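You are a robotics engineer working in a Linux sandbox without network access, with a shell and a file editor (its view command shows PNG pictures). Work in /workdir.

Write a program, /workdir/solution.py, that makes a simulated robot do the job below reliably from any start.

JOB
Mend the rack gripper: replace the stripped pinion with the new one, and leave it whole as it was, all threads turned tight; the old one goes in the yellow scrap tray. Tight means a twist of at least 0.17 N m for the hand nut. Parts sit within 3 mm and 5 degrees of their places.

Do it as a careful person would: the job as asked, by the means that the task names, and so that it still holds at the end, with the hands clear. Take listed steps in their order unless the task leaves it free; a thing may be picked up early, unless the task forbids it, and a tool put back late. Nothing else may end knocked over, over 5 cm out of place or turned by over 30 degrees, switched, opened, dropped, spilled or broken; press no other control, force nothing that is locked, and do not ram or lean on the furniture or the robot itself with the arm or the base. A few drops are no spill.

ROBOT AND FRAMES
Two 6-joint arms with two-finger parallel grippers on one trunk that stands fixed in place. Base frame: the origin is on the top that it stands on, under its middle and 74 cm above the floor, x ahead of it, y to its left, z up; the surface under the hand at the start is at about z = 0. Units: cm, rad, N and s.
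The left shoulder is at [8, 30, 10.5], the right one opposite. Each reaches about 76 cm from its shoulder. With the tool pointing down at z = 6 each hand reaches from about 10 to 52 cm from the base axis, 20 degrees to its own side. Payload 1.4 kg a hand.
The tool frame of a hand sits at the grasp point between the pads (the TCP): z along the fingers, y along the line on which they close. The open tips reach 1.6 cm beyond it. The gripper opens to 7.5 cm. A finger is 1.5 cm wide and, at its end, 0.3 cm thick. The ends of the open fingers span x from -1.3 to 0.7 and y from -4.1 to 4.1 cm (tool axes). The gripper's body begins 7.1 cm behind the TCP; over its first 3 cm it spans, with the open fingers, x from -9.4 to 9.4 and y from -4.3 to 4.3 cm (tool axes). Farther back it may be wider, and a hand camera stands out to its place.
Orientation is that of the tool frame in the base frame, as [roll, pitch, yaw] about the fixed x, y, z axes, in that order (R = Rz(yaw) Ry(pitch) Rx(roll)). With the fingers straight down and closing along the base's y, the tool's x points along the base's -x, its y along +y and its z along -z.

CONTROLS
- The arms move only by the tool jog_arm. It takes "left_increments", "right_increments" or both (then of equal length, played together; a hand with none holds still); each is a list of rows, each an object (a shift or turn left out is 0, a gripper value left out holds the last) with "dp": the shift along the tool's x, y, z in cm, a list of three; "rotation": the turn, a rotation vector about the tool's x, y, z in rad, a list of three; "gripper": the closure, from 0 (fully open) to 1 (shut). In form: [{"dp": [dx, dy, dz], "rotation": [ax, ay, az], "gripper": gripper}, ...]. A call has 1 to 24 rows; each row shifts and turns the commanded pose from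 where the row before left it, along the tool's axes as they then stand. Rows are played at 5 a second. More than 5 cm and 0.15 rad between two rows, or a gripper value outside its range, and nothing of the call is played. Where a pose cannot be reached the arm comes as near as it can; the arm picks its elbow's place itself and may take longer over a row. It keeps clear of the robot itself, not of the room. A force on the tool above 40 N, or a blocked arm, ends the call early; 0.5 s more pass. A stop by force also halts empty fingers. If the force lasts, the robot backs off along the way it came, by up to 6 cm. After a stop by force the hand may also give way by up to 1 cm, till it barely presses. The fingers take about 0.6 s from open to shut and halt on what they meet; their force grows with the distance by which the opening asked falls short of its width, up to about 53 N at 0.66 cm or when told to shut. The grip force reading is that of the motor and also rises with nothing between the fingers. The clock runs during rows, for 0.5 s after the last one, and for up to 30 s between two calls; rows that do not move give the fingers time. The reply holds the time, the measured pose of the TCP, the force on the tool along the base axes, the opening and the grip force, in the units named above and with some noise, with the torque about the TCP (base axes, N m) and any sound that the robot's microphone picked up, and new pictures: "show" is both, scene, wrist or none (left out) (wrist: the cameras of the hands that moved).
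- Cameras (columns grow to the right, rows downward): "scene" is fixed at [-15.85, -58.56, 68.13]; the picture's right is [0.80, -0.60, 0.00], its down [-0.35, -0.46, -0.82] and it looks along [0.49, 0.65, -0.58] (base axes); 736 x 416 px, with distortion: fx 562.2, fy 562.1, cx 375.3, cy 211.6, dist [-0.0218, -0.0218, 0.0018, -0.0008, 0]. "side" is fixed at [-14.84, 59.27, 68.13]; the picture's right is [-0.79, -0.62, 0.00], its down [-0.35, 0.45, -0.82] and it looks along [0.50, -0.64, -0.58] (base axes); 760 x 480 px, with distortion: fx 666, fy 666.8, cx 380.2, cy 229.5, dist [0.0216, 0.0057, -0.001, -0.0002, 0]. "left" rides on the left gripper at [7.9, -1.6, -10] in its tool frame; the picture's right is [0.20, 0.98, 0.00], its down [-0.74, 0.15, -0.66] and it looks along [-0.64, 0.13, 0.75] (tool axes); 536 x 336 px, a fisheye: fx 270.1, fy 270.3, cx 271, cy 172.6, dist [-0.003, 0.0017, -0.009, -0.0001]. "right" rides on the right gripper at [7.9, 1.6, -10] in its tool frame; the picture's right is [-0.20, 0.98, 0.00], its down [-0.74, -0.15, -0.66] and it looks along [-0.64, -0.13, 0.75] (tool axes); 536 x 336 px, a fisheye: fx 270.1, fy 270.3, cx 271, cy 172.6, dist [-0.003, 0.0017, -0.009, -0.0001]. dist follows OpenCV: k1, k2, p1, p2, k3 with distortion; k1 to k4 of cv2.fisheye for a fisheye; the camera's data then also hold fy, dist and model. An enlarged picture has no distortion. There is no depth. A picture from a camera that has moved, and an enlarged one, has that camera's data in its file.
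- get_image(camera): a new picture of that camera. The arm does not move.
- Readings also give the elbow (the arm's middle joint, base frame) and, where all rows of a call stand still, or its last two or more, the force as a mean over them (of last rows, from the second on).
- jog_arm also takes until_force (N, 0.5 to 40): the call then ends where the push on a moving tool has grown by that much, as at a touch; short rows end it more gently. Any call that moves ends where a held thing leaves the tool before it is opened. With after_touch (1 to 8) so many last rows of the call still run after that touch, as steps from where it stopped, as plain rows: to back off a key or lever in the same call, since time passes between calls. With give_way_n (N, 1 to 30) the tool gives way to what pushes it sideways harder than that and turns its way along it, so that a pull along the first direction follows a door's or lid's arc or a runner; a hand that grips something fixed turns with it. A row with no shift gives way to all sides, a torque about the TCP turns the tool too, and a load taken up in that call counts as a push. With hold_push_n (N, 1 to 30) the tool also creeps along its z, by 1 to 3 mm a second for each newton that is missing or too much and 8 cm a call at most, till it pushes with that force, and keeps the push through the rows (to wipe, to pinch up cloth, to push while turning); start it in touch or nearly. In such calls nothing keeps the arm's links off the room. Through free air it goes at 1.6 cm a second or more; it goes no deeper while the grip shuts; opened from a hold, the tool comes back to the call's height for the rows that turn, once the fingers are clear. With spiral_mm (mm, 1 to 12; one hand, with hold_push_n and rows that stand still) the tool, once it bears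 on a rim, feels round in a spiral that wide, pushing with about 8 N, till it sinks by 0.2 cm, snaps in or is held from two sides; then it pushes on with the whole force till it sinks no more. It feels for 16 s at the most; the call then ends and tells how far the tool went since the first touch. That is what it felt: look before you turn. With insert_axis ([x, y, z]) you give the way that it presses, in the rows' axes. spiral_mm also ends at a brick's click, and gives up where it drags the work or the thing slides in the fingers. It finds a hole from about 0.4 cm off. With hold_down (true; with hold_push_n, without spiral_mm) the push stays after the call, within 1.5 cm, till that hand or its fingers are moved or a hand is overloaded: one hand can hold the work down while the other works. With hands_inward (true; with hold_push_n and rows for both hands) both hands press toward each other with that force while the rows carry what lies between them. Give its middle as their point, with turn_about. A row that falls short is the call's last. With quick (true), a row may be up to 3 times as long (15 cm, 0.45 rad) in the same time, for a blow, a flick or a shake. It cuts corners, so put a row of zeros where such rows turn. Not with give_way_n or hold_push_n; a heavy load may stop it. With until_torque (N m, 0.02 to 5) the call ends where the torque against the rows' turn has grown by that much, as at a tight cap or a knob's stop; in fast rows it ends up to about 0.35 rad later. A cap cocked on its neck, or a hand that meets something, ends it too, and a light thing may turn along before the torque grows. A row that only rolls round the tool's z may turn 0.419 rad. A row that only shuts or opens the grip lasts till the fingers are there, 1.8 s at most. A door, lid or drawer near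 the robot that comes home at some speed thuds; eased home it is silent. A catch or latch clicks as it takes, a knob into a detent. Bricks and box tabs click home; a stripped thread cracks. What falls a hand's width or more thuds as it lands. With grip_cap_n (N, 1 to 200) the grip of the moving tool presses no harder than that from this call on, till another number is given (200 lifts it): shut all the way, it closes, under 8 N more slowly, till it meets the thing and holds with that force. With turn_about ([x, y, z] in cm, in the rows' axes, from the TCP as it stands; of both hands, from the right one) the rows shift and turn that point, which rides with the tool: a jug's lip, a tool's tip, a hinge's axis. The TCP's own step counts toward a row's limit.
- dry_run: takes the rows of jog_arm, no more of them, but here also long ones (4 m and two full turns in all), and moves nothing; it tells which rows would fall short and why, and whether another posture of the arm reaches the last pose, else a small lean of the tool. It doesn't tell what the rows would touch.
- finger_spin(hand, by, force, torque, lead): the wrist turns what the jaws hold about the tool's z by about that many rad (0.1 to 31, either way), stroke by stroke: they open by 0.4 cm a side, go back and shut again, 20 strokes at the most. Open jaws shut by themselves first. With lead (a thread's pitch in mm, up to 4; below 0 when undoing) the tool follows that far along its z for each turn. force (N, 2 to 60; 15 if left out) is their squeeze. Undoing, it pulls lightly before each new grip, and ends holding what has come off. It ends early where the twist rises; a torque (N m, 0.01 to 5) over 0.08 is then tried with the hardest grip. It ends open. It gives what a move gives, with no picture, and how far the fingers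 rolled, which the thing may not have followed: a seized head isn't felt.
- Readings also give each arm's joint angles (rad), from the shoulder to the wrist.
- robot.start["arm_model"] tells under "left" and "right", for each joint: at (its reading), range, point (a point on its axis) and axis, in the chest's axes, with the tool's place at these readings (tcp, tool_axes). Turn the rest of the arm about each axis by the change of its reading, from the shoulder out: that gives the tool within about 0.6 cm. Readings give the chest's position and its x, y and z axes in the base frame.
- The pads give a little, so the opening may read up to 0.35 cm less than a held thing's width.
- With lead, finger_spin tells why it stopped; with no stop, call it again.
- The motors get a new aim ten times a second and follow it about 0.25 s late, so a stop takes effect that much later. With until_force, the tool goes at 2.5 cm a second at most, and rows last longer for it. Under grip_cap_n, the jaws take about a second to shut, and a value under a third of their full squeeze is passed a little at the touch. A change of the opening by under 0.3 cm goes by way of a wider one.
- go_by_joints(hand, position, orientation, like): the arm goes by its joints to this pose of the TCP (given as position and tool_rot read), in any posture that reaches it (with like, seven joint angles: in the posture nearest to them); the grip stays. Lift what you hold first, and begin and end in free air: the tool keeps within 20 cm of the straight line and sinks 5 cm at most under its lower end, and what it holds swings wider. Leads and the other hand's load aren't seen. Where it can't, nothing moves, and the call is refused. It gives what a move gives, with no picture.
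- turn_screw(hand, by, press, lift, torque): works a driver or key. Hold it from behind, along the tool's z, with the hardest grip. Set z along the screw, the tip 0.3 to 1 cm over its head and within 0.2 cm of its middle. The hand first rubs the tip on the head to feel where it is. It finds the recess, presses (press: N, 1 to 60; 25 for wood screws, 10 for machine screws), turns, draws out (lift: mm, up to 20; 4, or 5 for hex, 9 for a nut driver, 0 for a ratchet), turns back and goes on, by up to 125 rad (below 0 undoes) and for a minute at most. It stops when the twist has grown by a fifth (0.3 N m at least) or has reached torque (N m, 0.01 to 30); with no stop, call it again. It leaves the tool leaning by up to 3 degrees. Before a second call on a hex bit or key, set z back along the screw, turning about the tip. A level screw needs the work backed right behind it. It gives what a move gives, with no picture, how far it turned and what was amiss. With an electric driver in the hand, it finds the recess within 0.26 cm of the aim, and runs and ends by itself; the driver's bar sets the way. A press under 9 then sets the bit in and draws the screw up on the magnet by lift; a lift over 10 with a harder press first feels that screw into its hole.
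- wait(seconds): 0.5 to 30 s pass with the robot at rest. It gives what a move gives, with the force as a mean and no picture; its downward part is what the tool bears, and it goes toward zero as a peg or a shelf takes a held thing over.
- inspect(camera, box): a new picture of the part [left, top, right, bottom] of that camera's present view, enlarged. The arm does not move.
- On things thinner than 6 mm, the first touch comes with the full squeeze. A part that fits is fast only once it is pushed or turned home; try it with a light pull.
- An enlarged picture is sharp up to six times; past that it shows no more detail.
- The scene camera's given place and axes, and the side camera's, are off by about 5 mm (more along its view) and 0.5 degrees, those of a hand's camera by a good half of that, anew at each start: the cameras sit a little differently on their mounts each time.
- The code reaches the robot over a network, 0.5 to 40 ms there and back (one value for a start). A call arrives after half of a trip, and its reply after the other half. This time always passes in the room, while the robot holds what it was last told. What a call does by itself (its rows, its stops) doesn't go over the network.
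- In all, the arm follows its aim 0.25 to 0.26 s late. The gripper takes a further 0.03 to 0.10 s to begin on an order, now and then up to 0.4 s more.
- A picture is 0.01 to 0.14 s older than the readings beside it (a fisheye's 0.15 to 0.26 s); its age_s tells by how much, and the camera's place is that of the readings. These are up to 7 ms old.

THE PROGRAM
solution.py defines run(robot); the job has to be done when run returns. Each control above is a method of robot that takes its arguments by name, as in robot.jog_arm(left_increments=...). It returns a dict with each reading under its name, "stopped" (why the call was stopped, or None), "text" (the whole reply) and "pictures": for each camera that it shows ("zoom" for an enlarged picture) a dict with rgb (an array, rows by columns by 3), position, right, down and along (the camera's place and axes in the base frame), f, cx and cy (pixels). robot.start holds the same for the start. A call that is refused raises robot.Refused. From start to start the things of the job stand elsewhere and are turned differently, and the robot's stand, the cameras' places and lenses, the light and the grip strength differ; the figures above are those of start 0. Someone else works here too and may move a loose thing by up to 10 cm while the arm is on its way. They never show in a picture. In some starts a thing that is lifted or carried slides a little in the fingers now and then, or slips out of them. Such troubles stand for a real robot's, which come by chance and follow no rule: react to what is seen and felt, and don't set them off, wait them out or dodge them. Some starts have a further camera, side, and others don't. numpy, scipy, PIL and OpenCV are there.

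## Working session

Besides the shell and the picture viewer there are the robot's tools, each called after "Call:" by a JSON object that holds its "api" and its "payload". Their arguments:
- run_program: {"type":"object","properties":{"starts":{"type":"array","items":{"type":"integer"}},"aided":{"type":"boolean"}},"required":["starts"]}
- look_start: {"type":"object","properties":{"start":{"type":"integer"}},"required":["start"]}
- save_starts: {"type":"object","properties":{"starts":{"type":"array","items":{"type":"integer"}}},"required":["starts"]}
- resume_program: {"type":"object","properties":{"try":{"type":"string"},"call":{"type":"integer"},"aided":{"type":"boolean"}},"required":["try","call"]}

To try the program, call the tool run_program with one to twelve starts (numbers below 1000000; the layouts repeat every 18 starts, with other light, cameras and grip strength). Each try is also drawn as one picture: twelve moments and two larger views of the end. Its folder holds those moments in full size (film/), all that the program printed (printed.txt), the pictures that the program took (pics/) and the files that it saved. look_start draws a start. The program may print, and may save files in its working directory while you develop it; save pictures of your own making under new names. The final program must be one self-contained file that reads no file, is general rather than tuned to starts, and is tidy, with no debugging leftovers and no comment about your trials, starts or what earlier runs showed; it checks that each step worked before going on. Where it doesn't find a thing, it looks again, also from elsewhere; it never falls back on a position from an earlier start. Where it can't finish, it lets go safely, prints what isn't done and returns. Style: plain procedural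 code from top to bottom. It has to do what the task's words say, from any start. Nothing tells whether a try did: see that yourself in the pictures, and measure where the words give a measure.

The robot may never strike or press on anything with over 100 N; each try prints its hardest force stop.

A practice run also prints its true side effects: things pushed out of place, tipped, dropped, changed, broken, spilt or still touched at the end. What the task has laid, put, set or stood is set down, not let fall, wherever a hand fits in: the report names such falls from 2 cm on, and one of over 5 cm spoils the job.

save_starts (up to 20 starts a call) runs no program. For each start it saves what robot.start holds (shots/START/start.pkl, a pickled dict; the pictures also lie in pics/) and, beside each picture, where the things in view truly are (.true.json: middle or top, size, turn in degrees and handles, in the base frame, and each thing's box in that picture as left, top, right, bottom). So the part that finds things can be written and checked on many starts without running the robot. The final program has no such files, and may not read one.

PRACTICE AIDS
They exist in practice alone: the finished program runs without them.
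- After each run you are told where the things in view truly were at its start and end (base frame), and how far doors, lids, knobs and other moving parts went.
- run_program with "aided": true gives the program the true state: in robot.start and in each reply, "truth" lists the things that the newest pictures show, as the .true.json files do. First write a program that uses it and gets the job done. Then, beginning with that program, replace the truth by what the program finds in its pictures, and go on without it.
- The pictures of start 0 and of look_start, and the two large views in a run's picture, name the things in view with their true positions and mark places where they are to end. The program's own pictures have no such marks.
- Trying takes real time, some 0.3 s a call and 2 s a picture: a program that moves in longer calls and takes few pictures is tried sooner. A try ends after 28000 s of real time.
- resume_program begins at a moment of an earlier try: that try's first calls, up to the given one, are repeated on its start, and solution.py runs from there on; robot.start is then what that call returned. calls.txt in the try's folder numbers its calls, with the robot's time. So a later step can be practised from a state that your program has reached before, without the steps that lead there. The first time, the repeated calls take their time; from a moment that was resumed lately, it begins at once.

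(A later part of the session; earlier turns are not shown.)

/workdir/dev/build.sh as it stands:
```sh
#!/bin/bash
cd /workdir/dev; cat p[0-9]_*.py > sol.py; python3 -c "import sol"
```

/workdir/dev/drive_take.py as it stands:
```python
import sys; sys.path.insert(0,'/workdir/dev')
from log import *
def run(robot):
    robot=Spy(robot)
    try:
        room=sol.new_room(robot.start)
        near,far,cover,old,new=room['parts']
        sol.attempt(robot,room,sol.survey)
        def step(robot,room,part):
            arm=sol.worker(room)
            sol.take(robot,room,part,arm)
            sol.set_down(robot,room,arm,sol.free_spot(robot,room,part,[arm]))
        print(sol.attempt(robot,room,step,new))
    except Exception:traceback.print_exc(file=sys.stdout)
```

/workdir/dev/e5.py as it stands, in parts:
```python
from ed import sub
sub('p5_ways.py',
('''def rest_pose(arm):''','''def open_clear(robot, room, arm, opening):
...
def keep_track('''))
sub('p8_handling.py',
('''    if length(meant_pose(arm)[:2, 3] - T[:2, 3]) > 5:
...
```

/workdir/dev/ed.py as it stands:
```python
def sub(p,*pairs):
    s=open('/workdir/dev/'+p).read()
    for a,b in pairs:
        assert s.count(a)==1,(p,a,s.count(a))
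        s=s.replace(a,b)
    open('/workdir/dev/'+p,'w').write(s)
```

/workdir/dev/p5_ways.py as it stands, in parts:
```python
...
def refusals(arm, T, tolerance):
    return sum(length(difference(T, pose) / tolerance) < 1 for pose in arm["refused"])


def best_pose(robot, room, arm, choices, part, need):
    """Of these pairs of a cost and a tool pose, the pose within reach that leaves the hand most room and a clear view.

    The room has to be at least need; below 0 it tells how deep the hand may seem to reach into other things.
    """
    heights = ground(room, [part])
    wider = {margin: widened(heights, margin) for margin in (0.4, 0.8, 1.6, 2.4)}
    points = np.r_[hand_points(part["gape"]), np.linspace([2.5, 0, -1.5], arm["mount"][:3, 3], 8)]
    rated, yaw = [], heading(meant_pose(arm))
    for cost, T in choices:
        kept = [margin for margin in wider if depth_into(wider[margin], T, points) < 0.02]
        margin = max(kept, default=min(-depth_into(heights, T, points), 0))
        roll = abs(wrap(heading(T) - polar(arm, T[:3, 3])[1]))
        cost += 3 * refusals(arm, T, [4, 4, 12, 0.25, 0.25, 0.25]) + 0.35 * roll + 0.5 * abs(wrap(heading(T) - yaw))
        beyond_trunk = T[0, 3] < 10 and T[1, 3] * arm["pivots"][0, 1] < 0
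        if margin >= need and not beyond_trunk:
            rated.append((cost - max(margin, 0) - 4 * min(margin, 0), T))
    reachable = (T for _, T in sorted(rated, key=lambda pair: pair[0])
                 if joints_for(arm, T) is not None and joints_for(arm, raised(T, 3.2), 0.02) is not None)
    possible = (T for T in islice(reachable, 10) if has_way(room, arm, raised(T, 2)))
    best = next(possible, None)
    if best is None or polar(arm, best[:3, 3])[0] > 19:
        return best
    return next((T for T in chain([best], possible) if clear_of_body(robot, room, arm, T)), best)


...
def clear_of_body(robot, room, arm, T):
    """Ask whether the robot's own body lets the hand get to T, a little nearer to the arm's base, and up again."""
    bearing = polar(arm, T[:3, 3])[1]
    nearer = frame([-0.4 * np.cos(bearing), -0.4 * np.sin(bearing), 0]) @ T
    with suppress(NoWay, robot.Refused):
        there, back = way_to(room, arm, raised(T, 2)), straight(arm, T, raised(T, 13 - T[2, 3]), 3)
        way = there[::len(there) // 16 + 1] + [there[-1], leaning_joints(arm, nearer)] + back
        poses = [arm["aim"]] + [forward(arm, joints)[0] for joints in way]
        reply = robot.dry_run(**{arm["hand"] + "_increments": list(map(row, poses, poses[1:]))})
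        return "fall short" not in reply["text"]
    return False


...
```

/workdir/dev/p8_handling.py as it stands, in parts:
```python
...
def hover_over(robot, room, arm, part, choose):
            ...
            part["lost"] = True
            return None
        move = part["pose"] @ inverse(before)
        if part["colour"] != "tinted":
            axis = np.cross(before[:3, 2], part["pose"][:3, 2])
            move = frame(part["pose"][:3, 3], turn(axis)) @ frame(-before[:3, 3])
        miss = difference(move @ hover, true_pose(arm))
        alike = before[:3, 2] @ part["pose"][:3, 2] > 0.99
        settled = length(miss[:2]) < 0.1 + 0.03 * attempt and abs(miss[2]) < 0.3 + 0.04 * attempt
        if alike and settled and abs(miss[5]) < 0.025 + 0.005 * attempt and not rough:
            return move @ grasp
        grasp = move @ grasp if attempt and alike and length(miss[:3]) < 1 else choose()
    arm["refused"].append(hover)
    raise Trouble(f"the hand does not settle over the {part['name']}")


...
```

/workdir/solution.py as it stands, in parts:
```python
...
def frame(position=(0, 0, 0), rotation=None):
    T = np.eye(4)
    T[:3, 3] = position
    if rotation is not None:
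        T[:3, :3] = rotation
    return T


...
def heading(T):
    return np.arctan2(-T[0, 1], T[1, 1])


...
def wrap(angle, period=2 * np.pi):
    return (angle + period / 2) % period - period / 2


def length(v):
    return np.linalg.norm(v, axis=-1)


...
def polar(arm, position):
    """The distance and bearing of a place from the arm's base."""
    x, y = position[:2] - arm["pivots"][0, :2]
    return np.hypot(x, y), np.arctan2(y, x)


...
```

```bash
cd /workdir && cp dev/old/v26/sol.py solution.py; for s in 111 21 3 39; do echo == $s; awk '/===== survey/{f=1} f{print} /spot new/{exit}' runs/031_start$s/log.txt | grep -v " joints \|TEXT left hand would" | cut -c1-130 | head -44; done
```

```text
== 111
 23    33 ===== survey  real 59
 24    33       dry False [ 2.33 18.12  2.9 ] y-22.5 t180.0 r 12.5 roll 1.48
 25    33       dry False [ 2.33 18.12  2.9 ] y-48.2 t180.0 r 12.5 roll 1.03
 26    33       dry False [ 2.33 18.12  2.9 ] y157.5 t180.0 r 12.5 roll -1.66
 27    33       dry False [ 2.33 18.12  2.9 ] y-176.8 t180.0 r 12.5 roll -1.22
 27    33 pick_up left new pinion 0.4 True
 29    43     travel right [ 25.   -31.48  15.  ] y-0.0 t180.0 err [-0.15 -0.24  0.04 -0.36 -0.14  0.18]
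 30    48     travel left [22.04  3.14 15.5 ] y-59.2 t180.0 err [-0.08  0.12 -0.17  0.6   0.12 -0.05]
 31    48 calibrated left q0.84 [24.09 -0.29  0.  ] y-1.8 t0.0 [24.0, 0.0, 3.6] y-90 t0 [-30.02  30.66 -26.89  48.67  27.55  18.84
 33    51       dry False [ 2.33 18.12  2.9 ] y-48.2 t180.0 r 12.5 roll 1.03
 34    51       dry False [ 2.33 18.12  2.9 ] y-22.5 t180.0 r 12.5 roll 1.48
 35    51       dry False [ 2.33 18.12  2.9 ] y157.5 t180.0 r 12.5 roll -1.66
 36    51       dry False [ 2.33 18.12  2.9 ] y3.2 t180.0 r 12.5 roll 1.93
 37    51       dry False [ 2.33 18.12  2.9 ] y-48.2 t180.0 r 12.5 roll 1.03
 38    51       dry False [ 2.33 18.12  2.9 ] y-22.5 t180.0 r 12.5 roll 1.48
 39    51       dry False [ 2.33 18.12  2.9 ] y157.5 t180.0 r 12.5 roll -1.66
 40    51       dry False [ 2.33 18.12  2.9 ] y3.2 t180.0 r 12.5 roll 1.93
 42    61     arrive left [ 2.33 18.12  6.2 ] y-48.2 t180.0 err [-0.29 -1.39  0.36 -3.33  0.93  0.45]
 43    61   sight left new pinion True q0.92 c1.00 [ 0.08 17.78  0.79] y1.6 t0.0 true [0.7, 19.0, 1.2] y170 t0
 44    61       dry False [ 0.08 17.78  3.69] y-49.8 t180.0 r 13.6 roll 1.15
 45    61       dry False [ 0.08 17.78  3.69] y-24.1 t180.0 r 13.6 roll 1.60
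 46    61       dry False [ 0.08 17.78  3.69] y1.6 t180.0 r 13.6 roll 2.05
 47    61       dry False [ 0.08 17.78  3.69] y-75.5 t180.0 r 13.6 roll 0.70
 48    63 TEXT left hand out of reach, approached as far as the arm can: ro (row 1: the arm would meet the robot's body; short by 
 48    63 !!!!! the left arm did not get there: out of reach | nuts [20.7, 0.0, 6.6] y-90 t0; [27.3, 0.0, 6.6] y-90 t0 | cover [24
 48    63 ===== trouble real 96
 50    66     glide left [ 2.05 16.84 13.  ] y-47.9 t176.8 err [ 0.32  1.16 -0.69  4.35 -1.15 -0.3 ] F[1.0, 1.3, -1.2] Mz0.01 o3.5
 51    66       dry False [ 0.08 17.78  3.69] y-24.1 t180.0 r 13.6 roll 1.60
 52    66       dry False [ 0.08 17.78  3.69] y1.6 t180.0 r 13.6 roll 2.05
 53    66       dry True [ 0.08 17.78  3.69] y-75.5 t180.0 r 13.6 roll 0.70
 53    66 pick_up left new pinion 0.4 True
 55    68       dry True [ 0.08 17.78  3.69] y-24.1 t180.0 r 13.6 roll 1.60
 56    68       dry True [ 0.08 17.78  3.69] y-24.1 t180.0 r 13.6 roll 1.60
 57    73     arrive left [ 0.08 17.78  6.99] y-24.1 t180.0 err [ 0.22  0.16  0.2   0.11 -0.81 -0.7 ]
 58    73   sight left new pinion True q0.92 c1.00 [-0.09 17.61  0.92] y1.6 t0.0 true [0.7, 19.0, 1.2] y170 t0
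 59    73       dry True [-0.09 17.61  3.82] y-24.1 t180.0 r 13.8 roll 1.61
 60    75     arrive left [-0.09 17.61  5.62] y-24.1 t180.0 err [-0.21 -0.15  0.12 -0.02  0.82  0.36]
 61    75   sight left new pinion True q0.94 c1.00 [-0.07 17.6   0.89] y1.8 t0.0 true [0.7, 19.0, 1.2] y170 t0
 62    77     arrive left [-0.07 17.6   5.59] y-24.1 t180.0 err [-0.27 -0.05  0.16  0.04  0.94 -0.04]
 63    77   sight left new pinion True q0.93 c1.00 [-0.07 17.61  0.85] y1.7 t0.0 true [0.7, 19.0, 1.2] y170 t0
 64    80     arrive left [-0.07 17.61  5.55] y-24.1 t180.0 err [-0.3  -0.01  0.2   0.2   0.76  0.24]
 65    80   sight left new pinion True q0.93 c1.00 [-0.09 17.64  0.85] y1.7 t0.0 true [0.7, 19.0, 1.2] y170 t0
 66    82     arrive left [-0.09 17.64  5.55] y-24.1 t180.0 err [-0.15 -0.17  0.02 -0.59  0.55 -0.29]
 67    82   sight left new pinion True q0.93 c1.00 [-0.07 17.68  0.86] y1.7 t0.0 true [0.7, 19.0, 1.2] y170 t0
== 21
 24    34 ===== survey  real 60
 25    34       dry False [ 0.46 19.11  2.9 ] y-48.6 t180.0 r 12.2 roll 1.19
 26    34       dry False [ 0.46 19.11  2.9 ] y-22.9 t180.0 r 12.2 roll 1.64
 27    34       dry False [ 0.46 19.11  2.9 ] y157.1 t180.0 r 12.2 roll -1.50
 27    34 pick_up left new pinion 0.4 True
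 29    39       dry True [ 0.46 19.11  2.9 ] y-48.6 t180.0 r 12.2 roll 1.19
 30    39       dry True [ 0.46 19.11  2.9 ] y-48.6 t180.0 r 12.2 roll 1.19
 32    48     arrive left [ 0.46 19.11  6.2 ] y-48.6 t180.0 err [-0.26 -0.18  0.16 -0.49  0.46 -0.14]
 33    48   sight left new pinion True q0.88 c1.00 [-0.41 18.59  0.21] y3.5 t0.0 true [0.7, 19.0, 1.2] y170 t0
 34    48       dry True [-0.41 18.59  3.11] y-47.9 t180.0 r 13.1 roll 1.25
 35    51     arrive left [-0.41 18.59  4.91] y-47.9 t180.0 err [ 0.11  0.12 -0.1   0.42 -0.23  0.21]
 36    51   sight left new pinion True q0.90 c1.00 [-0.44 18.55  0.23] y3.5 t0.0 true [0.7, 19.0, 1.2] y170 t0
 37    54     arrive left [-0.44 18.55  4.93] y-47.9 t180.0 err [ 0.08  0.1   0.2   0.06  0.09 -0.18]
 38    54   sight left new pinion True q0.86 c1.00 [-0.43 18.55  0.26] y3.5 t0.0 true [0.7, 19.0, 1.2] y170 t0
 39    56     glide left [-0.43 18.55  3.16] y-47.9 t180.0 err [-0.1  -0.4  -0.04 -0.67 -0.06 -0.15] F[1.2, -0.1, 0.0] Mz-0.07 o2.
 41    58     glide left [-0.43 18.55  3.96] y-47.9 t180.0 err [ 0.15  0.15 -0.18  0.03 -0.39 -0.03] F[0.1, -0.8, -1.6] Mz0.0 o1.4
 41    58 spot new pinion [13.2 -0.   0. ] y0.4 t0.0
== 3
 23    32 ===== survey  real 58
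 24    32       dry False [ 0.58 17.4   2.9 ] y-22.5 t180.0 r 13.7 roll 1.58
 25    32       dry False [ 0.58 17.4   2.9 ] y-48.2 t180.0 r 13.7 roll 1.14
 26    32       dry False [ 0.58 17.4   2.9 ] y3.2 t180.0 r 13.7 roll 2.03
 27    32       dry False [ 0.58 17.4   2.9 ] y131.8 t180.0 r 13.7 roll -2.01
 28    32       dry False [ 0.58 17.4   2.9 ] y157.5 t180.0 r 13.7 roll -1.56
 29    32       dry False [ 0.58 17.4   2.9 ] y-176.8 t180.0 r 13.7 roll -1.11
 29    32 pick_up left new pinion 0.4 True
 31    43     travel right [ 24.99 -31.52  15.  ] y-0.0 t180.0 err [-0.35 -0.13  0.06 -0.59 -0.18 -0.39]
 32    49     travel left [21.65  3.35 15.5 ] y-59.5 t180.0 err [-0.03  0.08 -0.1   0.43  0.29  0.32]
 33    49 calibrated left q0.80 [23.68 -0.1   0.  ] y-1.0 t0.0 [24.0, 0.0, 3.6] y-90 t0 [-22.91  16.09 -10.64  48.55  25.77  35.78
 35    51       dry True [ 0.58 17.4   2.9 ] y-48.2 t180.0 r 13.7 roll 1.14
 36    51       dry True [ 0.58 17.4   2.9 ] y-48.2 t180.0 r 13.7 roll 1.14
 38    59     arrive left [ 0.58 17.4   6.2 ] y-48.2 t180.0 err [ 0.23 -0.06 -0.07  0.09 -0.27 -0.27]
 39    59   sight left new pinion True q0.88 c1.00 [-0.15 17.9   0.61] y2.5 t0.0 true [0.7, 19.0, 1.2] y170 t0
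 40    59       dry True [-0.15 17.9   3.51] y-49.0 t180.0 r 13.6 roll 1.19
 41    62     arrive left [-0.15 17.9   5.31] y-49.0 t180.0 err [-0.05 -0.05  0.04 -0.36  0.19 -0.16]
 42    62   sight left new pinion True q0.91 c1.00 [-0.24 17.83  0.62] y2.5 t0.0 true [0.7, 19.0, 1.2] y170 t0
 43    64     glide left [-0.24 17.83  3.52] y-49.0 t180.0 err [-0.07 -0.15  0.14  0.03  0.12  0.07] F[0.5, -0.6, 1.5] Mz-0.02 o2.
 45    66     glide left [-0.24 17.83  4.32] y-49.0 t180.0 err [ 0.03  0.24 -0.09  0.11 -0.18  0.06] F[1.1, 1.3, -1.2] Mz-0.03 o1.
 45    66 spot new pinion [14. -0.  0.] y-1.0 t0.0
== 39
 23    34 ===== survey  real 60
 24    34       dry False [ 1.43 19.36  2.9 ] y-47.7 t180.0 r 11.6 roll 1.14
 24    34 pick_up left new pinion 0.4 True
 26    38       dry False [ 1.43 19.36  2.9 ] y-22.0 t180.0 r 11.6 roll 1.59
 27    38       dry False [ 1.43 19.36  2.9 ] y-47.7 t180.0 r 11.6 roll 1.14
 28    38       dry True [ 1.43 19.36  2.9 ] y158.0 t180.0 r 11.6 roll -1.55
 29    38       dry False [ 1.43 19.36  2.9 ] y-22.0 t180.0 r 11.6 roll 1.59
 30    38       dry False [ 1.43 19.36  2.9 ] y-47.7 t180.0 r 11.6 roll 1.14
 31    38       dry True [ 1.43 19.36  2.9 ] y158.0 t180.0 r 11.6 roll -1.55
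 33    49     arrive left [ 1.43 19.36  6.2 ] y158.0 t180.0 err [-0.93 -1.01  0.53 -2.96  2.12 -0.25]
 34    49   sight left new pinion True q0.86 c1.00 [-0.59 18.45  0.57] y4.7 t0.0 true [0.7, 19.0, 1.2] y170 t0
 35    49       dry True [-0.59 18.45  3.47] y159.0 t180.0 r 13.3 roll -1.42
 36    53     arrive left [-0.59 18.45  5.27] y159.0 t180.0 err [ 0.24  0.47 -0.2   1.63 -0.38  0.24]
 37    53   sight left new pinion True q0.91 c1.00 [-0.68 18.33  0.6 ] y4.8 t0.0 true [0.7, 19.0, 1.2] y170 t0
 38    55     arrive left [-0.68 18.33  5.3 ] y159.0 t180.0 err [ 0.4   0.32 -0.14  0.67 -1.41 -0.11]
 39    55   sight left new pinion True q0.91 c1.00 [-0.76 18.28  0.55] y4.7 t0.0 true [0.7, 19.0, 1.2] y170 t0
 40    58     arrive left [-0.76 18.28  5.25] y159.0 t180.0 err [ 0.28  0.15 -0.17  0.45 -0.58  0.22]
 41    58   sight left new pinion True q0.90 c1.00 [-0.76 18.25  0.53] y4.7 t0.0 true [0.7, 19.0, 1.2] y170 t0
 42    60     arrive left [-0.76 18.25  5.23] y159.0 t180.0 err [0.11 0.13 0.05 0.   0.21 0.09]
 43    60   sight left new pinion True q0.92 c1.00 [-0.77 18.24  0.55] y4.7 t0.0 true [0.7, 19.0, 1.2] y170 t0
 44    62     glide left [-0.77 18.24  3.45] y159.0 t180.0 err [-0.   -0.13  0.07 -0.16 -0.41 -0.35] F[0.7, 0.0, 1.0] Mz0.0 o2.83 
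 46    64     glide left [-0.77 18.24  4.25] y159.0 t180.0 err [ 0.21 -0.07  0.04 -0.19 -0.5  -0.3 ] F[0.0, 0.5, -1.6] Mz0.0 o1.43
 46    64 spot new pinion [13.6  9.6  0. ] y1.4 t0.0
```

```bash
cd /workdir && awk '/===== survey/{f=1} f{print} /spot new/{exit}' runs/031_start111/log.txt | grep -v " joints \|TEXT left hand would" | cut -c1-130 | tail -n +45; grep -h "TEXT left hand would" runs/031_start111/log.txt | cut -c1-170 | head -30
```

```text
 68    84     arrive left [-0.07 17.68  5.56] y-24.1 t180.0 err [-0.08 -0.28  0.04 -0.44  0.2   0.2 ]
 69    84   sight left new pinion True q0.94 c1.00 [-0.09 17.72  0.91] y1.7 t0.0 true [0.7, 19.0, 1.2] y170 t0
 70    87     arrive left [-0.09 17.72  5.61] y-24.1 t180.0 err [-0.11 -0.12  0.18 -0.83  0.31  0.04]
 71    87   sight left new pinion True q0.93 c1.00 [-0.12 17.74  0.88] y1.8 t0.0 true [0.7, 19.0, 1.2] y170 t0
 72    88 TEXT left hand out of reach, approached as far as the arm can: ro (row 2: the arm would meet the robot's body; short by 
 72    88 !!!!! the left arm did not get there: out of reach | nuts [20.7, 0.0, 6.6] y-90 t0; [27.3, 0.0, 6.6] y-90 t0 | cover [24
 72    88 ===== trouble real 127
 74    91     glide left [-0.07 17.27 13.  ] y-24.0 t179.2 err [ 0.66  1.05 -1.01  3.67 -3.24 -0.58] F[1.2, -0.6, 0.0] Mz-0.01 o3.
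 75    91       dry False [-0.12 17.74  3.78] y1.8 t180.0 r 13.7 roll 2.06
 76    91       dry True [-0.12 17.74  3.78] y-75.4 t180.0 r 13.7 roll 0.72
 76    91 pick_up left new pinion 0.4 True
 78    93       dry False [-0.12 17.74  3.78] y1.8 t180.0 r 13.7 roll 2.06
 79    93       dry True [-0.12 17.74  3.78] y-75.4 t180.0 r 13.7 roll 0.72
 80    93       dry False [-0.12 17.74  3.78] y1.8 t180.0 r 13.7 roll 2.06
 81    93       dry True [-0.12 17.74  3.78] y-75.4 t180.0 r 13.7 roll 0.72
 82    99     arrive left [-0.12 17.74  7.08] y-75.4 t180.0 err [ 0.38  0.14 -0.15  0.5  -1.28  0.09]
 83    99   sight left new pinion True q0.90 c1.00 [-0.23 17.33  0.82] y1.8 t0.0 true [0.7, 19.0, 1.2] y170 t0
 84    99       dry False [-0.23 17.33  3.72] y1.8 t180.0 r 14.1 roll 2.06
 85    99       dry True [-0.23 17.33  3.72] y-75.4 t180.0 r 14.1 roll 0.71
 86   102     arrive left [-0.23 17.33  5.52] y-75.4 t180.0 err [ 0.06  0.03 -0.05  0.15 -0.23 -0.42]
 87   102   sight left new pinion True q0.89 c1.00 [-0.25 17.28  0.8 ] y1.8 t0.0 true [0.7, 19.0, 1.2] y170 t0
 88   104     glide left [-0.25 17.28  3.7 ] y-75.4 t180.0 err [ 0.02 -0.14  0.06 -0.45 -0.27 -0.15] F[1.0, -0.1, 1.7] Mz0.01 o2.7
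 90   106     glide left [-0.25 17.28  4.5 ] y-75.4 t180.0 err [ 0.18  0.22 -0.12 -0.09 -0.53 -0.15] F[-0.4, -0.5, -0.6] Mz0.03 o1
 90   106 spot new pinion [11.6  4.   0. ] y-1.8 t0.0
 24    33 TEXT left hand would fall short: row 6, 7, 8, 9, 10, 11, 12, 13,  (row 6: the arm would meet the other arm; short by 3.8 cm and 0.157 rad; another posture o
 25    33 TEXT left hand would fall short: row 6, 7, 8, 9, 10, 11, 12, 13,  (row 6: the arm would meet the other arm; short by 2.1 cm and 0.035 rad; another posture o
 26    33 TEXT left hand would fall short: row 7, 8, 9, 10, 11, 12, 13, 14, (row 7: the arm would meet the other arm; short by 2.5 cm and 0.367 rad; another posture o
 27    33 TEXT left hand would fall short: row 7, 8, 9, 10, 11, 12, 13, 14, (row 7: the arm would meet the other arm; short by 1.9 cm and 0.227 rad; another posture o
 33    51 TEXT left hand would fall short: row 13 (row 13: the arm would me (row 13: the arm would meet the robot's body; short by 1.9 cm and 0.0 rad; another posture
 34    51 TEXT left hand would fall short: row 14 (row 14: the arm would me (row 14: the arm would meet the robot's body; short by 2.0 cm and 0.0 rad; another posture
 35    51 TEXT left hand would fall short: row 16 (row 16: the arm would me (row 16: the arm would meet the robot's body; short by 2.1 cm and 0.0 rad; another posture
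 36    51 TEXT left hand would fall short: row 12, 13, 14 (row 12: the arm  (row 12: the arm would meet the robot's body; short by 1.5 cm and 0.0 rad; another posture
 37    51 TEXT left hand would fall short: row 13 (row 13: the arm would me (row 13: the arm would meet the robot's body; short by 1.9 cm and 0.0 rad; another posture
 38    51 TEXT left hand would fall short: row 14 (row 14: the arm would me (row 14: the arm would meet the robot's body; short by 2.0 cm and 0.0 rad; another posture
 39    51 TEXT left hand would fall short: row 16 (row 16: the arm would me (row 16: the arm would meet the robot's body; short by 2.1 cm and 0.0 rad; another posture
 40    51 TEXT left hand would fall short: row 12, 13, 14 (row 12: the arm  (row 12: the arm would meet the robot's body; short by 1.5 cm and 0.0 rad; another posture
 44    61 TEXT left hand would fall short: row 1 (row 1: the arm would meet (row 1: the arm would meet the robot's body; short by 0.7 cm and 0.017 rad; another postur
 45    61 TEXT left hand would fall short: row 1, 10 (row 1: the arm would  (row 1: the arm would meet the robot's body; short by 0.7 cm and 0.017 rad; another postur
 46    61 TEXT left hand would fall short: row 1, 2, 3, 12 (row 1: the arm  (row 1: the arm would meet the robot's body; short by 0.7 cm and 0.017 rad; another postur
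 47    61 TEXT left hand would fall short: row 1, 2, 3 (row 1: the arm woul (row 1: the arm would meet the robot's body; short by 0.7 cm and 0.017 rad; another postur
 51    66 TEXT left hand would fall short: row 13 (row 13: the arm would me (row 13: the arm would meet the robot's body; short by 0.8 cm and 0.0 rad; another posture
 52    66 TEXT left hand would fall short: row 15 (row 15: the arm would me (row 15: the arm would meet the robot's body; short by 1.5 cm and 0.0 rad; another posture
 75    91 TEXT left hand would fall short: row 12 (row 12: the arm would me (row 12: the arm would meet the robot's body; short by 1.4 cm and 0.0 rad; another posture
 78    93 TEXT left hand would fall short: row 12 (row 12: the arm would me (row 12: the arm would meet the robot's body; short by 1.1 cm and 0.0 rad; another posture
 80    93 TEXT left hand would fall short: row 12 (row 12: the arm would me (row 12: the arm would meet the robot's body; short by 1.1 cm and 0.0 rad; another posture
 84    99 TEXT left hand would fall short: row 14 (row 14: the arm would me (row 14: the arm would meet the robot's body; short by 0.5 cm and 0.0 rad; another posture
```

View /workdir/runs/031_start111/film.png

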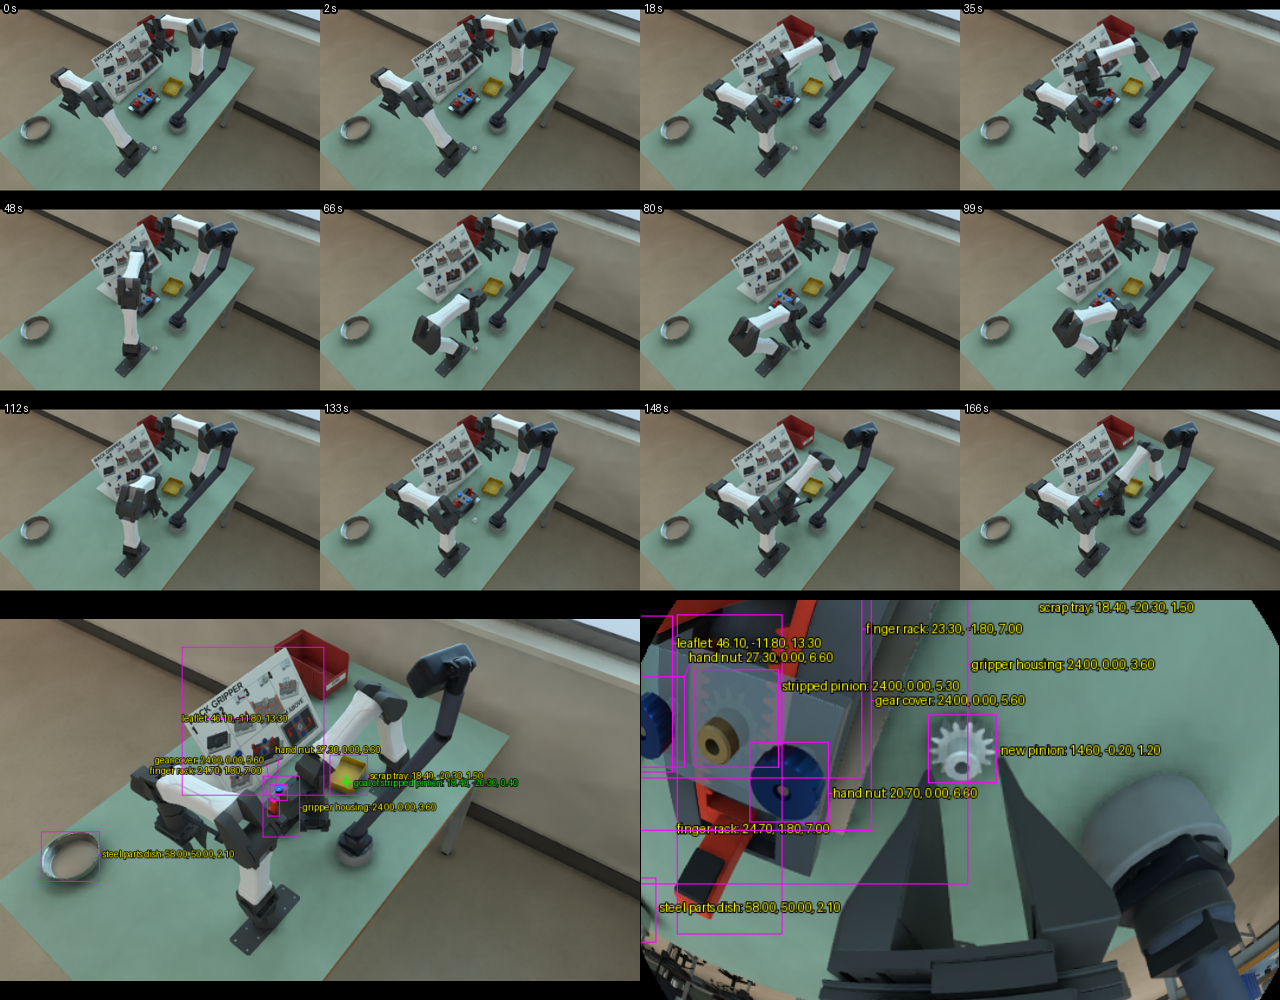

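```bash
cd /workdir/dev && python3 - <<'EOF'
from ed import sub
sub('p5_ways.py',
('''        roll = abs(wrap(heading(T) - polar(arm, T[:3, 3])[1]))
        cost += 3 * refusals(arm, T, [4, 4, 12, 0.25, 0.25, 0.25]) + 0.35 * roll + 0.5 * abs(wrap(heading(T) - yaw))
''','''        radius, bearing = polar(arm, T[:3, 3])
        cost += (0.35 + 0.8 * max(16.5 - radius, 0)) * abs(wrap(heading(T) - bearing))
        cost += 3 * refusals(arm, T, [4, 4, 12, 0.25, 0.25, 0.25]) + 0.5 * abs(wrap(heading(T) - yaw))
'''),
("frame([-0.4 * np.cos(bearing), -0.4 * np.sin(bearing), 0]) @ T","frame([-0.6 * np.cos(bearing), -0.6 * np.sin(bearing), 0]) @ T"))
sub('p8_handling.py',
('''        settled = length(miss[:2]) < 0.1 + 0.03 * attempt and abs(miss[2]) < 0.3 + 0.04 * attempt
''','''        slack = attempt * (0.03 if part["seated"] else 0.05)
        settled = length(miss[:2]) < 0.1 + slack and abs(miss[2]) < 0.3 + 1.3 * slack
'''))
EOF
bash build.sh; awk 'length>120{print FILENAME": "FNR": "$0}' p[0-9]*.py; cp drive_take.py ../solution.py
```

```text
(no output)
```

Call:
{"api": "run_program", "payload": {"starts": [111,39,57,75], "aided": true}}

```text
start 111: the program ran to its end; ended at 149 s after 100 calls; force stops 0; side effects: none; picture: runs/032_start111/film.png
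truly, at the start (base frame, cm): finger rack middle [24.7, 1.8, 7.0], turned -90.0 degrees; finger rack middle [23.3, -1.8, 7.0], turned 90.0 degrees; new pinion middle [0.7, 19.0, 1.2], turned 170.0 degrees; gear cover middle [24.0, 0.0, 5.6], turned -90.0 degrees; hand nut middle [20.7, 0.0, 6.6], turned -90.0 degrees; hand nut middle [27.3, 0.0, 6.6], turned -90.0 degrees; stripped pinion middle [24.0, 0.0, 5.3], turned -90.0 degrees; yellow scrap tray top [18.4, -20.3, 0.4], turned -79.0 degrees; scrap tray middle [18.4, -20.3, 1.5], turned -79.0 degrees; leaflet middle [46.1, -11.8, 13.3], turned -90.0 degrees; steel parts dish middle [58.0, 50.0, 2.1], turned -90.0 degrees; gripper housing middle [24.0, 0.0, 3.6], turned -90.0 degrees; parts bin middle [57.0, -52.0, 6.3], turned -94.0 degrees
truly, at the end (base frame, cm): finger rack middle [24.7, 1.8, 7.0], turned -90.0 degrees; finger rack middle [23.3, -1.8, 7.0], turned 90.0 degrees; new pinion middle [14.6, -0.2, 1.2], turned -141.0 degrees; gear cover middle [24.0, 0.0, 5.6], turned -90.0 degrees; hand nut middle [20.7, 0.0, 6.6], turned -90.0 degrees; hand nut middle [27.3, 0.0, 6.6], turned -90.0 degrees; stripped pinion middle [24.0, 0.0, 5.3], turned -90.0 degrees; yellow scrap tray top [18.4, -20.3, 0.4], turned -79.0 degrees; gripper housing middle [24.0, 0.0, 3.6], turned -90.0 degrees; scrap tray middle [18.4, -20.3, 1.5], turned -79.0 degrees; leaflet middle [46.1, -11.8, 13.3], turned -90.0 degrees; steel parts dish middle [58.0, 50.0, 2.1], turned -90.0 degrees
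Trouble: the left arm did not get there: out of reach
True

start 39: the program ran to its end; ended at 87 s after 66 calls; force stops 0; side effects: none; picture: runs/032_start39/film.png
truly, at the start (base frame, cm): finger rack middle [24.7, 1.8, 7.0], turned -90.0 degrees; finger rack middle [23.3, -1.8, 7.0], turned 90.0 degrees; new pinion middle [0.7, 19.0, 1.2], turned 170.0 degrees; gear cover middle [24.0, 0.0, 5.6], turned -90.0 degrees; hand nut middle [20.7, 0.0, 6.6], turned -90.0 degrees; hand nut middle [27.3, 0.0, 6.6], turned -90.0 degrees; stripped pinion middle [24.0, 0.0, 5.3], turned -90.0 degrees; yellow scrap tray top [18.4, -20.3, 0.4], turned -79.0 degrees; scrap tray middle [18.4, -20.3, 1.5], turned -79.0 degrees; leaflet middle [46.1, -11.8, 13.3], turned -90.0 degrees; steel parts dish middle [58.0, 50.0, 2.1], turned -90.0 degrees; gripper housing middle [24.0, 0.0, 3.6], turned -90.0 degrees; parts bin middle [57.0, -52.0, 6.3], turned -94.0 degrees
truly, at the end (base frame, cm): finger rack middle [24.7, 1.8, 7.0], turned -90.0 degrees; finger rack middle [23.3, -1.8, 7.0], turned 90.0 degrees; new pinion middle [14.6, 0.5, 1.2], turned 115.0 degrees; gear cover middle [24.0, 0.0, 5.6], turned -90.0 degrees; hand nut middle [20.7, 0.0, 6.6], turned -90.0 degrees; hand nut middle [27.3, 0.0, 6.6], turned -90.0 degrees; stripped pinion middle [24.0, 0.0, 5.3], turned -90.0 degrees; yellow scrap tray top [18.4, -20.3, 0.4], turned -79.0 degrees; gripper housing middle [24.0, 0.0, 3.6], turned -90.0 degrees; scrap tray middle [18.4, -20.3, 1.5], turned -79.0 degrees; leaflet middle [46.1, -11.8, 13.3], turned -90.0 degrees; parts bin middle [57.0, -52.0, 6.3], turned -94.0 degrees
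Trouble: the left arm did not get there: out of reach
True

start 57: the program ran to its end; ended at 80 s after 51 calls; force stops 0; side effects: none; picture: runs/032_start57/film.png
truly, at the start (base frame, cm): finger rack middle [24.7, 1.8, 7.0], turned -90.0 degrees; finger rack middle [23.3, -1.8, 7.0], turned 90.0 degrees; new pinion middle [0.7, 19.0, 1.2], turned 170.0 degrees; gear cover middle [24.0, 0.0, 5.6], turned -90.0 degrees; hand nut middle [20.7, 0.0, 6.6], turned -90.0 degrees; hand nut middle [27.3, 0.0, 6.6], turned -90.0 degrees; stripped pinion middle [24.0, 0.0, 5.3], turned -90.0 degrees; yellow scrap tray top [18.4, -20.3, 0.4], turned -79.0 degrees; scrap tray middle [18.4, -20.3, 1.5], turned -79.0 degrees; leaflet middle [46.1, -11.8, 13.3], turned -90.0 degrees; steel parts dish middle [58.0, 50.0, 2.1], turned -90.0 degrees; gripper housing middle [24.0, 0.0, 3.6], turned -90.0 degrees; parts bin middle [57.0, -52.0, 6.3], turned -94.0 degrees
truly, at the end (base frame, cm): finger rack middle [24.7, 1.8, 7.0], turned -90.0 degrees; finger rack middle [23.3, -1.8, 7.0], turned 90.0 degrees; new pinion middle [14.5, 3.7, 1.2], turned 142.0 degrees; gear cover middle [24.0, 0.0, 5.6], turned -90.0 degrees; hand nut middle [20.7, 0.0, 6.6], turned -90.0 degrees; hand nut middle [27.3, 0.0, 6.6], turned -90.0 degrees; stripped pinion middle [24.0, 0.0, 5.3], turned -90.0 degrees; yellow scrap tray top [18.4, -20.3, 0.4], turned -79.0 degrees; gripper housing middle [24.0, 0.0, 3.6], turned -90.0 degrees; scrap tray middle [18.4, -20.3, 1.5], turned -79.0 degrees; leaflet middle [46.1, -11.8, 13.3], turned -90.0 degrees; parts bin middle [57.0, -52.0, 6.3], turned -94.0 degrees
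True

start 75: the program ran to its end; ended at 86 s after 57 calls; force stops 0; side effects: none; picture: runs/032_start75/film.png
truly, at the start (base frame, cm): finger rack middle [24.7, 1.8, 7.0], turned -90.0 degrees; finger rack middle [23.3, -1.8, 7.0], turned 90.0 degrees; new pinion middle [0.7, 19.0, 1.2], turned 170.0 degrees; gear cover middle [24.0, 0.0, 5.6], turned -90.0 degrees; hand nut middle [20.7, 0.0, 6.6], turned -90.0 degrees; hand nut middle [27.3, 0.0, 6.6], turned -90.0 degrees; stripped pinion middle [24.0, 0.0, 5.3], turned -90.0 degrees; yellow scrap tray top [18.4, -20.3, 0.4], turned -79.0 degrees; scrap tray middle [18.4, -20.3, 1.5], turned -79.0 degrees; leaflet middle [46.1, -11.8, 13.3], turned -90.0 degrees; steel parts dish middle [58.0, 50.0, 2.1], turned -90.0 degrees; gripper housing middle [24.0, 0.0, 3.6], turned -90.0 degrees; parts bin middle [57.0, -52.0, 6.3], turned -94.0 degrees
truly, at the end (base frame, cm): finger rack middle [24.7, 1.8, 7.0], turned -90.0 degrees; finger rack middle [23.3, -1.8, 7.0], turned 90.0 degrees; new pinion middle [14.7, 10.0, 1.2], turned 168.0 degrees; gear cover middle [24.0, 0.0, 5.6], turned -90.0 degrees; hand nut middle [20.7, 0.0, 6.6], turned -90.0 degrees; hand nut middle [27.3, 0.0, 6.6], turned -90.0 degrees; stripped pinion middle [24.0, 0.0, 5.3], turned -90.0 degrees; yellow scrap tray top [18.4, -20.3, 0.4], turned -79.0 degrees; gripper housing middle [24.0, 0.0, 3.6], turned -90.0 degrees; scrap tray middle [18.4, -20.3, 1.5], turned -79.0 degrees; leaflet middle [46.1, -11.8, 13.3], turned -90.0 degrees; parts bin middle [57.0, -52.0, 6.3], turned -94.0 degrees
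True
```

```bash
cd /workdir && cp dev/old/v26/sol.py solution.py; for s in 111 39 57 75; do echo == $s; awk '/pick_up/{f=1} f{print} /spot new/{exit}' runs/032_start$s/log.txt | grep -v " joints \|TEXT left hand would\|sight left" | cut -c1-110 | head -30; done
```

```text
== 111
 27    37 pick_up left new pinion 0.4 True
 29    48     travel right [ 25.   -31.48  15.  ] y-0.0 t180.0 err [-0.26 -0.28 -0.06 -0.43 -0.01  0.14]
 30    54     travel left [22.04  3.14 15.5 ] y-59.2 t180.0 err [-0.07  0.15 -0.23  0.45  0.03  0.3 ]
 31    54 calibrated left q0.85 [24.09 -0.3   0.  ] y-1.8 t0.0 [24.0, 0.0, 3.6] y-90 t0 [-29.2   30.54 -28.   
 33    57       dry False [ 2.33 18.12  2.9 ] y-48.2 t180.0 r 12.5 roll 1.03
 34    57       dry False [ 2.33 18.12  2.9 ] y-22.5 t180.0 r 12.5 roll 1.48
 35    57       dry False [ 2.33 18.12  2.9 ] y157.5 t180.0 r 12.5 roll -1.66
 36    57       dry False [ 2.33 18.12  2.9 ] y3.2 t180.0 r 12.5 roll 1.93
 37    57       dry False [ 2.33 18.12  2.9 ] y-48.2 t180.0 r 12.5 roll 1.03
 38    57       dry False [ 2.33 18.12  2.9 ] y-22.5 t180.0 r 12.5 roll 1.48
 39    57       dry False [ 2.33 18.12  2.9 ] y157.5 t180.0 r 12.5 roll -1.66
 40    57       dry False [ 2.33 18.12  2.9 ] y3.2 t180.0 r 12.5 roll 1.93
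 42    67     arrive left [ 2.33 18.12  6.2 ] y-48.2 t180.0 err [-0.17 -1.42  0.43 -3.41  0.72  0.32]
 44    67       dry False [ 0.07 17.81  3.72] y-49.8 t180.0 r 13.6 roll 1.15
 45    67       dry False [ 0.07 17.81  3.72] y-75.5 t180.0 r 13.6 roll 0.71
 46    67       dry False [ 0.07 17.81  3.72] y-24.1 t180.0 r 13.6 roll 1.60
 47    67       dry False [ 0.07 17.81  3.72] y1.7 t180.0 r 13.6 roll 2.05
 48    70 TEXT left hand out of reach, approached as far as the arm can: ro (row 1: the arm would meet the rob
 48    70 !!!!! the left arm did not get there: out of reach | nuts [20.7, 0.0, 6.6] y-90 t0; [27.3, 0.0, 6.6]
 48    70 ===== trouble real 119
 50    73     glide left [ 2.14 16.75 13.  ] y-48.0 t176.7 err [ 0.31  1.27 -0.73  4.15 -1.1  -0.74] F[-0.2, 1
 51    73       dry True [ 0.07 17.81  3.72] y-75.5 t180.0 r 13.6 roll 0.71
 51    73 pick_up left new pinion 0.4 True
 53    74       dry True [ 0.07 17.81  3.72] y-75.5 t180.0 r 13.6 roll 0.71
 54    74       dry True [ 0.07 17.81  3.72] y-75.5 t180.0 r 13.6 roll 0.71
 55    78     arrive left [ 0.07 17.81  7.02] y-75.5 t180.0 err [ 0.09  0.22 -0.07  0.73 -0.31 -0.18]
 57    78       dry True [-0.23 17.36  3.75] y-75.4 t180.0 r 14.1 roll 0.71
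 58    81     arrive left [-0.23 17.36  5.55] y-75.4 t180.0 err [ 0.13  0.12  0.04  0.43 -0.4  -0.11]
 60    83     arrive left [-0.22 17.3   5.52] y-75.4 t180.0 err [ 0.    0.06 -0.03 -0.13  0.24  0.  ]
 62    85     glide left [-0.24 17.27  3.7 ] y-75.4 t180.0 err [ 0.08 -0.17  0.03 -0.21 -0.19 -0.  ] F[0.2, -0
== 39
 24    37 pick_up left new pinion 0.4 True
 26    43       dry False [ 1.43 19.36  2.9 ] y-47.7 t180.0 r 11.6 roll 1.14
 27    43       dry False [ 1.43 19.36  2.9 ] y-22.0 t180.0 r 11.6 roll 1.59
 28    43       dry False [ 1.43 19.36  2.9 ] y158.0 t180.0 r 11.6 roll -1.55
 29    43       dry False [ 1.43 19.36  2.9 ] y-47.7 t180.0 r 11.6 roll 1.14
 30    43       dry False [ 1.43 19.36  2.9 ] y-22.0 t180.0 r 11.6 roll 1.59
 31    43       dry False [ 1.43 19.36  2.9 ] y158.0 t180.0 r 11.6 roll -1.55
 33    53     arrive left [ 1.43 19.36  6.2 ] y-47.7 t180.0 err [-0.53 -1.24  0.44 -3.15  1.58  0.6 ]
 35    53       dry False [-0.53 18.51  3.37] y-72.4 t180.0 r 13.2 roll 0.82
 36    53       dry False [-0.53 18.51  3.37] y-46.7 t180.0 r 13.2 roll 1.27
 37    53       dry False [-0.53 18.51  3.37] y-21.0 t180.0 r 13.2 roll 1.72
 38    53       dry False [-0.53 18.51  3.37] y4.7 t180.0 r 13.2 roll 2.17
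 39    55 TEXT left hand out of reach, approached as far as the arm can: ro (row 1: the arm would meet the rob
 39    55 !!!!! the left arm did not get there: out of reach | nuts [20.7, 0.0, 6.6] y-90 t0; [27.3, 0.0, 6.6]
 39    55 ===== trouble real 95
 41    58     glide left [ 0.91 18.2  13.  ] y-47.1 t176.7 err [ 0.47  1.15 -0.76  4.39 -2.16 -1.14] F[0.5, 1.
 42    58       dry True [-0.53 18.51  3.37] y-46.7 t180.0 r 13.2 roll 1.27
 42    58 pick_up left new pinion 0.4 True
 44    59       dry True [-0.53 18.51  3.37] y-46.7 t180.0 r 13.2 roll 1.27
 45    59       dry True [-0.53 18.51  3.37] y-46.7 t180.0 r 13.2 roll 1.27
 46    62     arrive left [-0.53 18.51  6.67] y-46.7 t180.0 err [ 0.35  0.3  -0.09  0.94 -1.07 -0.33]
 48    62       dry True [-0.5  18.34  3.39] y-46.8 t180.0 r 13.4 roll 1.26
 49    65     arrive left [-0.5  18.34  5.19] y-46.8 t180.0 err [ 0.1  -0.06 -0.09 -0.08 -0.12  0.01]
 51    67     glide left [-0.52 18.31  3.34] y-46.8 t180.0 err [-0.01 -0.32  0.22 -0.8   0.11  0.05] F[0.4, -0
 53    69     glide left [-0.52 18.31  4.14] y-46.8 t180.0 err [ 0.13  0.12 -0.01 -0.25 -0.11  0.06] F[0.5, 0.
 53    69 spot new pinion [13.6 -0.   0. ] y1.4 t0.0
== 57
 25    38 pick_up left new pinion 0.4 True
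 27    42       dry True [-0.7 20.3  2.9] y-73.6 t180.0 r 11.8 roll 0.89
 28    42       dry True [-0.7 20.3  2.9] y-73.6 t180.0 r 11.8 roll 0.89
 30    52     arrive left [-0.7 20.3  6.2] y-73.6 t180.0 err [-0.15 -0.1   0.18 -0.1   0.33 -0.05]
 32    52       dry True [-0.59 18.48  3.31] y-73.5 t180.0 r 13.3 roll 0.81
 33    56     arrive left [-0.59 18.48  5.11] y-73.5 t180.0 err [ 0.08  0.13 -0.07  0.36 -0.26 -0.14]
 35    58     arrive left [-0.59 18.43  5.1 ] y-73.5 t180.0 err [ 0.03  0.06  0.02 -0.07 -0.18 -0.16]
 37    61     glide left [-0.57 18.44  3.28] y-73.5 t180.0 err [-0.05 -0.27  0.01 -0.71  0.1  -0.06] F[-1.0, -
 39    63     glide left [-0.57 18.44  4.08] y-73.5 t180.0 err [ 0.17  0.12 -0.22 -0.1  -0.3   0.07] F[0.6, -0
 39    63 spot new pinion [13.2  3.2  0. ] y0.6 t0.0
== 75
 24    38 pick_up left new pinion 0.4 True
 26    44       dry False [ 1.23 19.38  2.9 ] y-47.7 t180.0 r 11.6 roll 1.16
 27    44       dry False [ 1.23 19.38  2.9 ] y-22.0 t180.0 r 11.6 roll 1.61
 28    44       dry True [ 1.23 19.38  2.9 ] y158.0 t180.0 r 11.6 roll -1.53
 29    44       dry False [ 1.23 19.38  2.9 ] y-47.7 t180.0 r 11.6 roll 1.16
 30    44       dry False [ 1.23 19.38  2.9 ] y-22.0 t180.0 r 11.6 roll 1.61
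 31    44       dry True [ 1.23 19.38  2.9 ] y158.0 t180.0 r 11.6 roll -1.53
 33    55     arrive left [ 1.23 19.38  6.2 ] y158.0 t180.0 err [-0.69 -1.12  0.47 -3.3   1.69 -0.26]
 35    55       dry True [-0.59 18.43  3.54] y-175.4 t180.0 r 13.3 roll -0.97
 36    59     arrive left [-0.59 18.43  5.34] y-175.4 t180.0 err [ 0.52  0.85 -0.47  2.88 -1.79  0.58]
 38    59       dry True [-0.64 18.27  3.47] y-175.4 t180.0 r 13.5 roll -0.98
 39    62     arrive left [-0.64 18.27  5.27] y-175.4 t180.0 err [ 0.28  0.24 -0.12  0.33 -0.46 -0.06]
 41    64     arrive left [-0.68 18.26  5.27] y-175.4 t180.0 err [-0.09 -0.03 -0.    0.22  0.29  0.09]
 43    66     glide left [-0.68 18.22  3.46] y-175.4 t180.0 err [ 0.05  0.05  0.13 -0.32 -0.18 -0.04] F[0.5, 0
 45    68     glide left [-0.68 18.22  4.26] y-175.4 t180.0 err [ 0.2   0.11 -0.02 -0.31 -0.18  0.02] F[-1.2, 
 45    68 spot new pinion [13.6  9.6  0. ] y1.3 t0.0
```

```bash
cd /workdir && sed -n 40,45p runs/032_start111/calls.txt | cut -c1-200; cat > solution.py <<'EOF'
import cv2
def run(robot):
    print(robot.start['text'])
    print(robot.wait(seconds=2)['text'])
    for cam in ('scene','side','left'):
        try:
            p=robot.get_image(camera=cam)['pictures'][cam]
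        except robot.Refused as e:
            print(e);continue
        cv2.imwrite('z_%s.png'%cam,p['rgb'][...,::-1])
        if cam!='left':
            import numpy as np
            d=np.array([4,24,10])-p['position'];u=p['cx']+p['f']*(d@p['right'])/(d@p['along']);v=p['cy']+p['f']*(d@p['down'])/(d@p['along'])
            s=150 if cam=='side' else 90
            h,w=p['rgb'].shape[:2]
            z=robot.inspect(camera=cam,box=[int(max(u-s,0)),int(max(v-s,0)),int(min(u+s,w)),int(min(v+s,h))])['pictures']['zoom']
            cv2.imwrite('zz_%s.png'%cam,z['rgb'][...,::-1])
EOF
```

```text
40 60.2 s dry_run
41 65.8 s jog_arm
42 67.3 s jog_arm
43 67.3 s inspect
44 67.9 s dry_run
45 68.1 s dry_run
```

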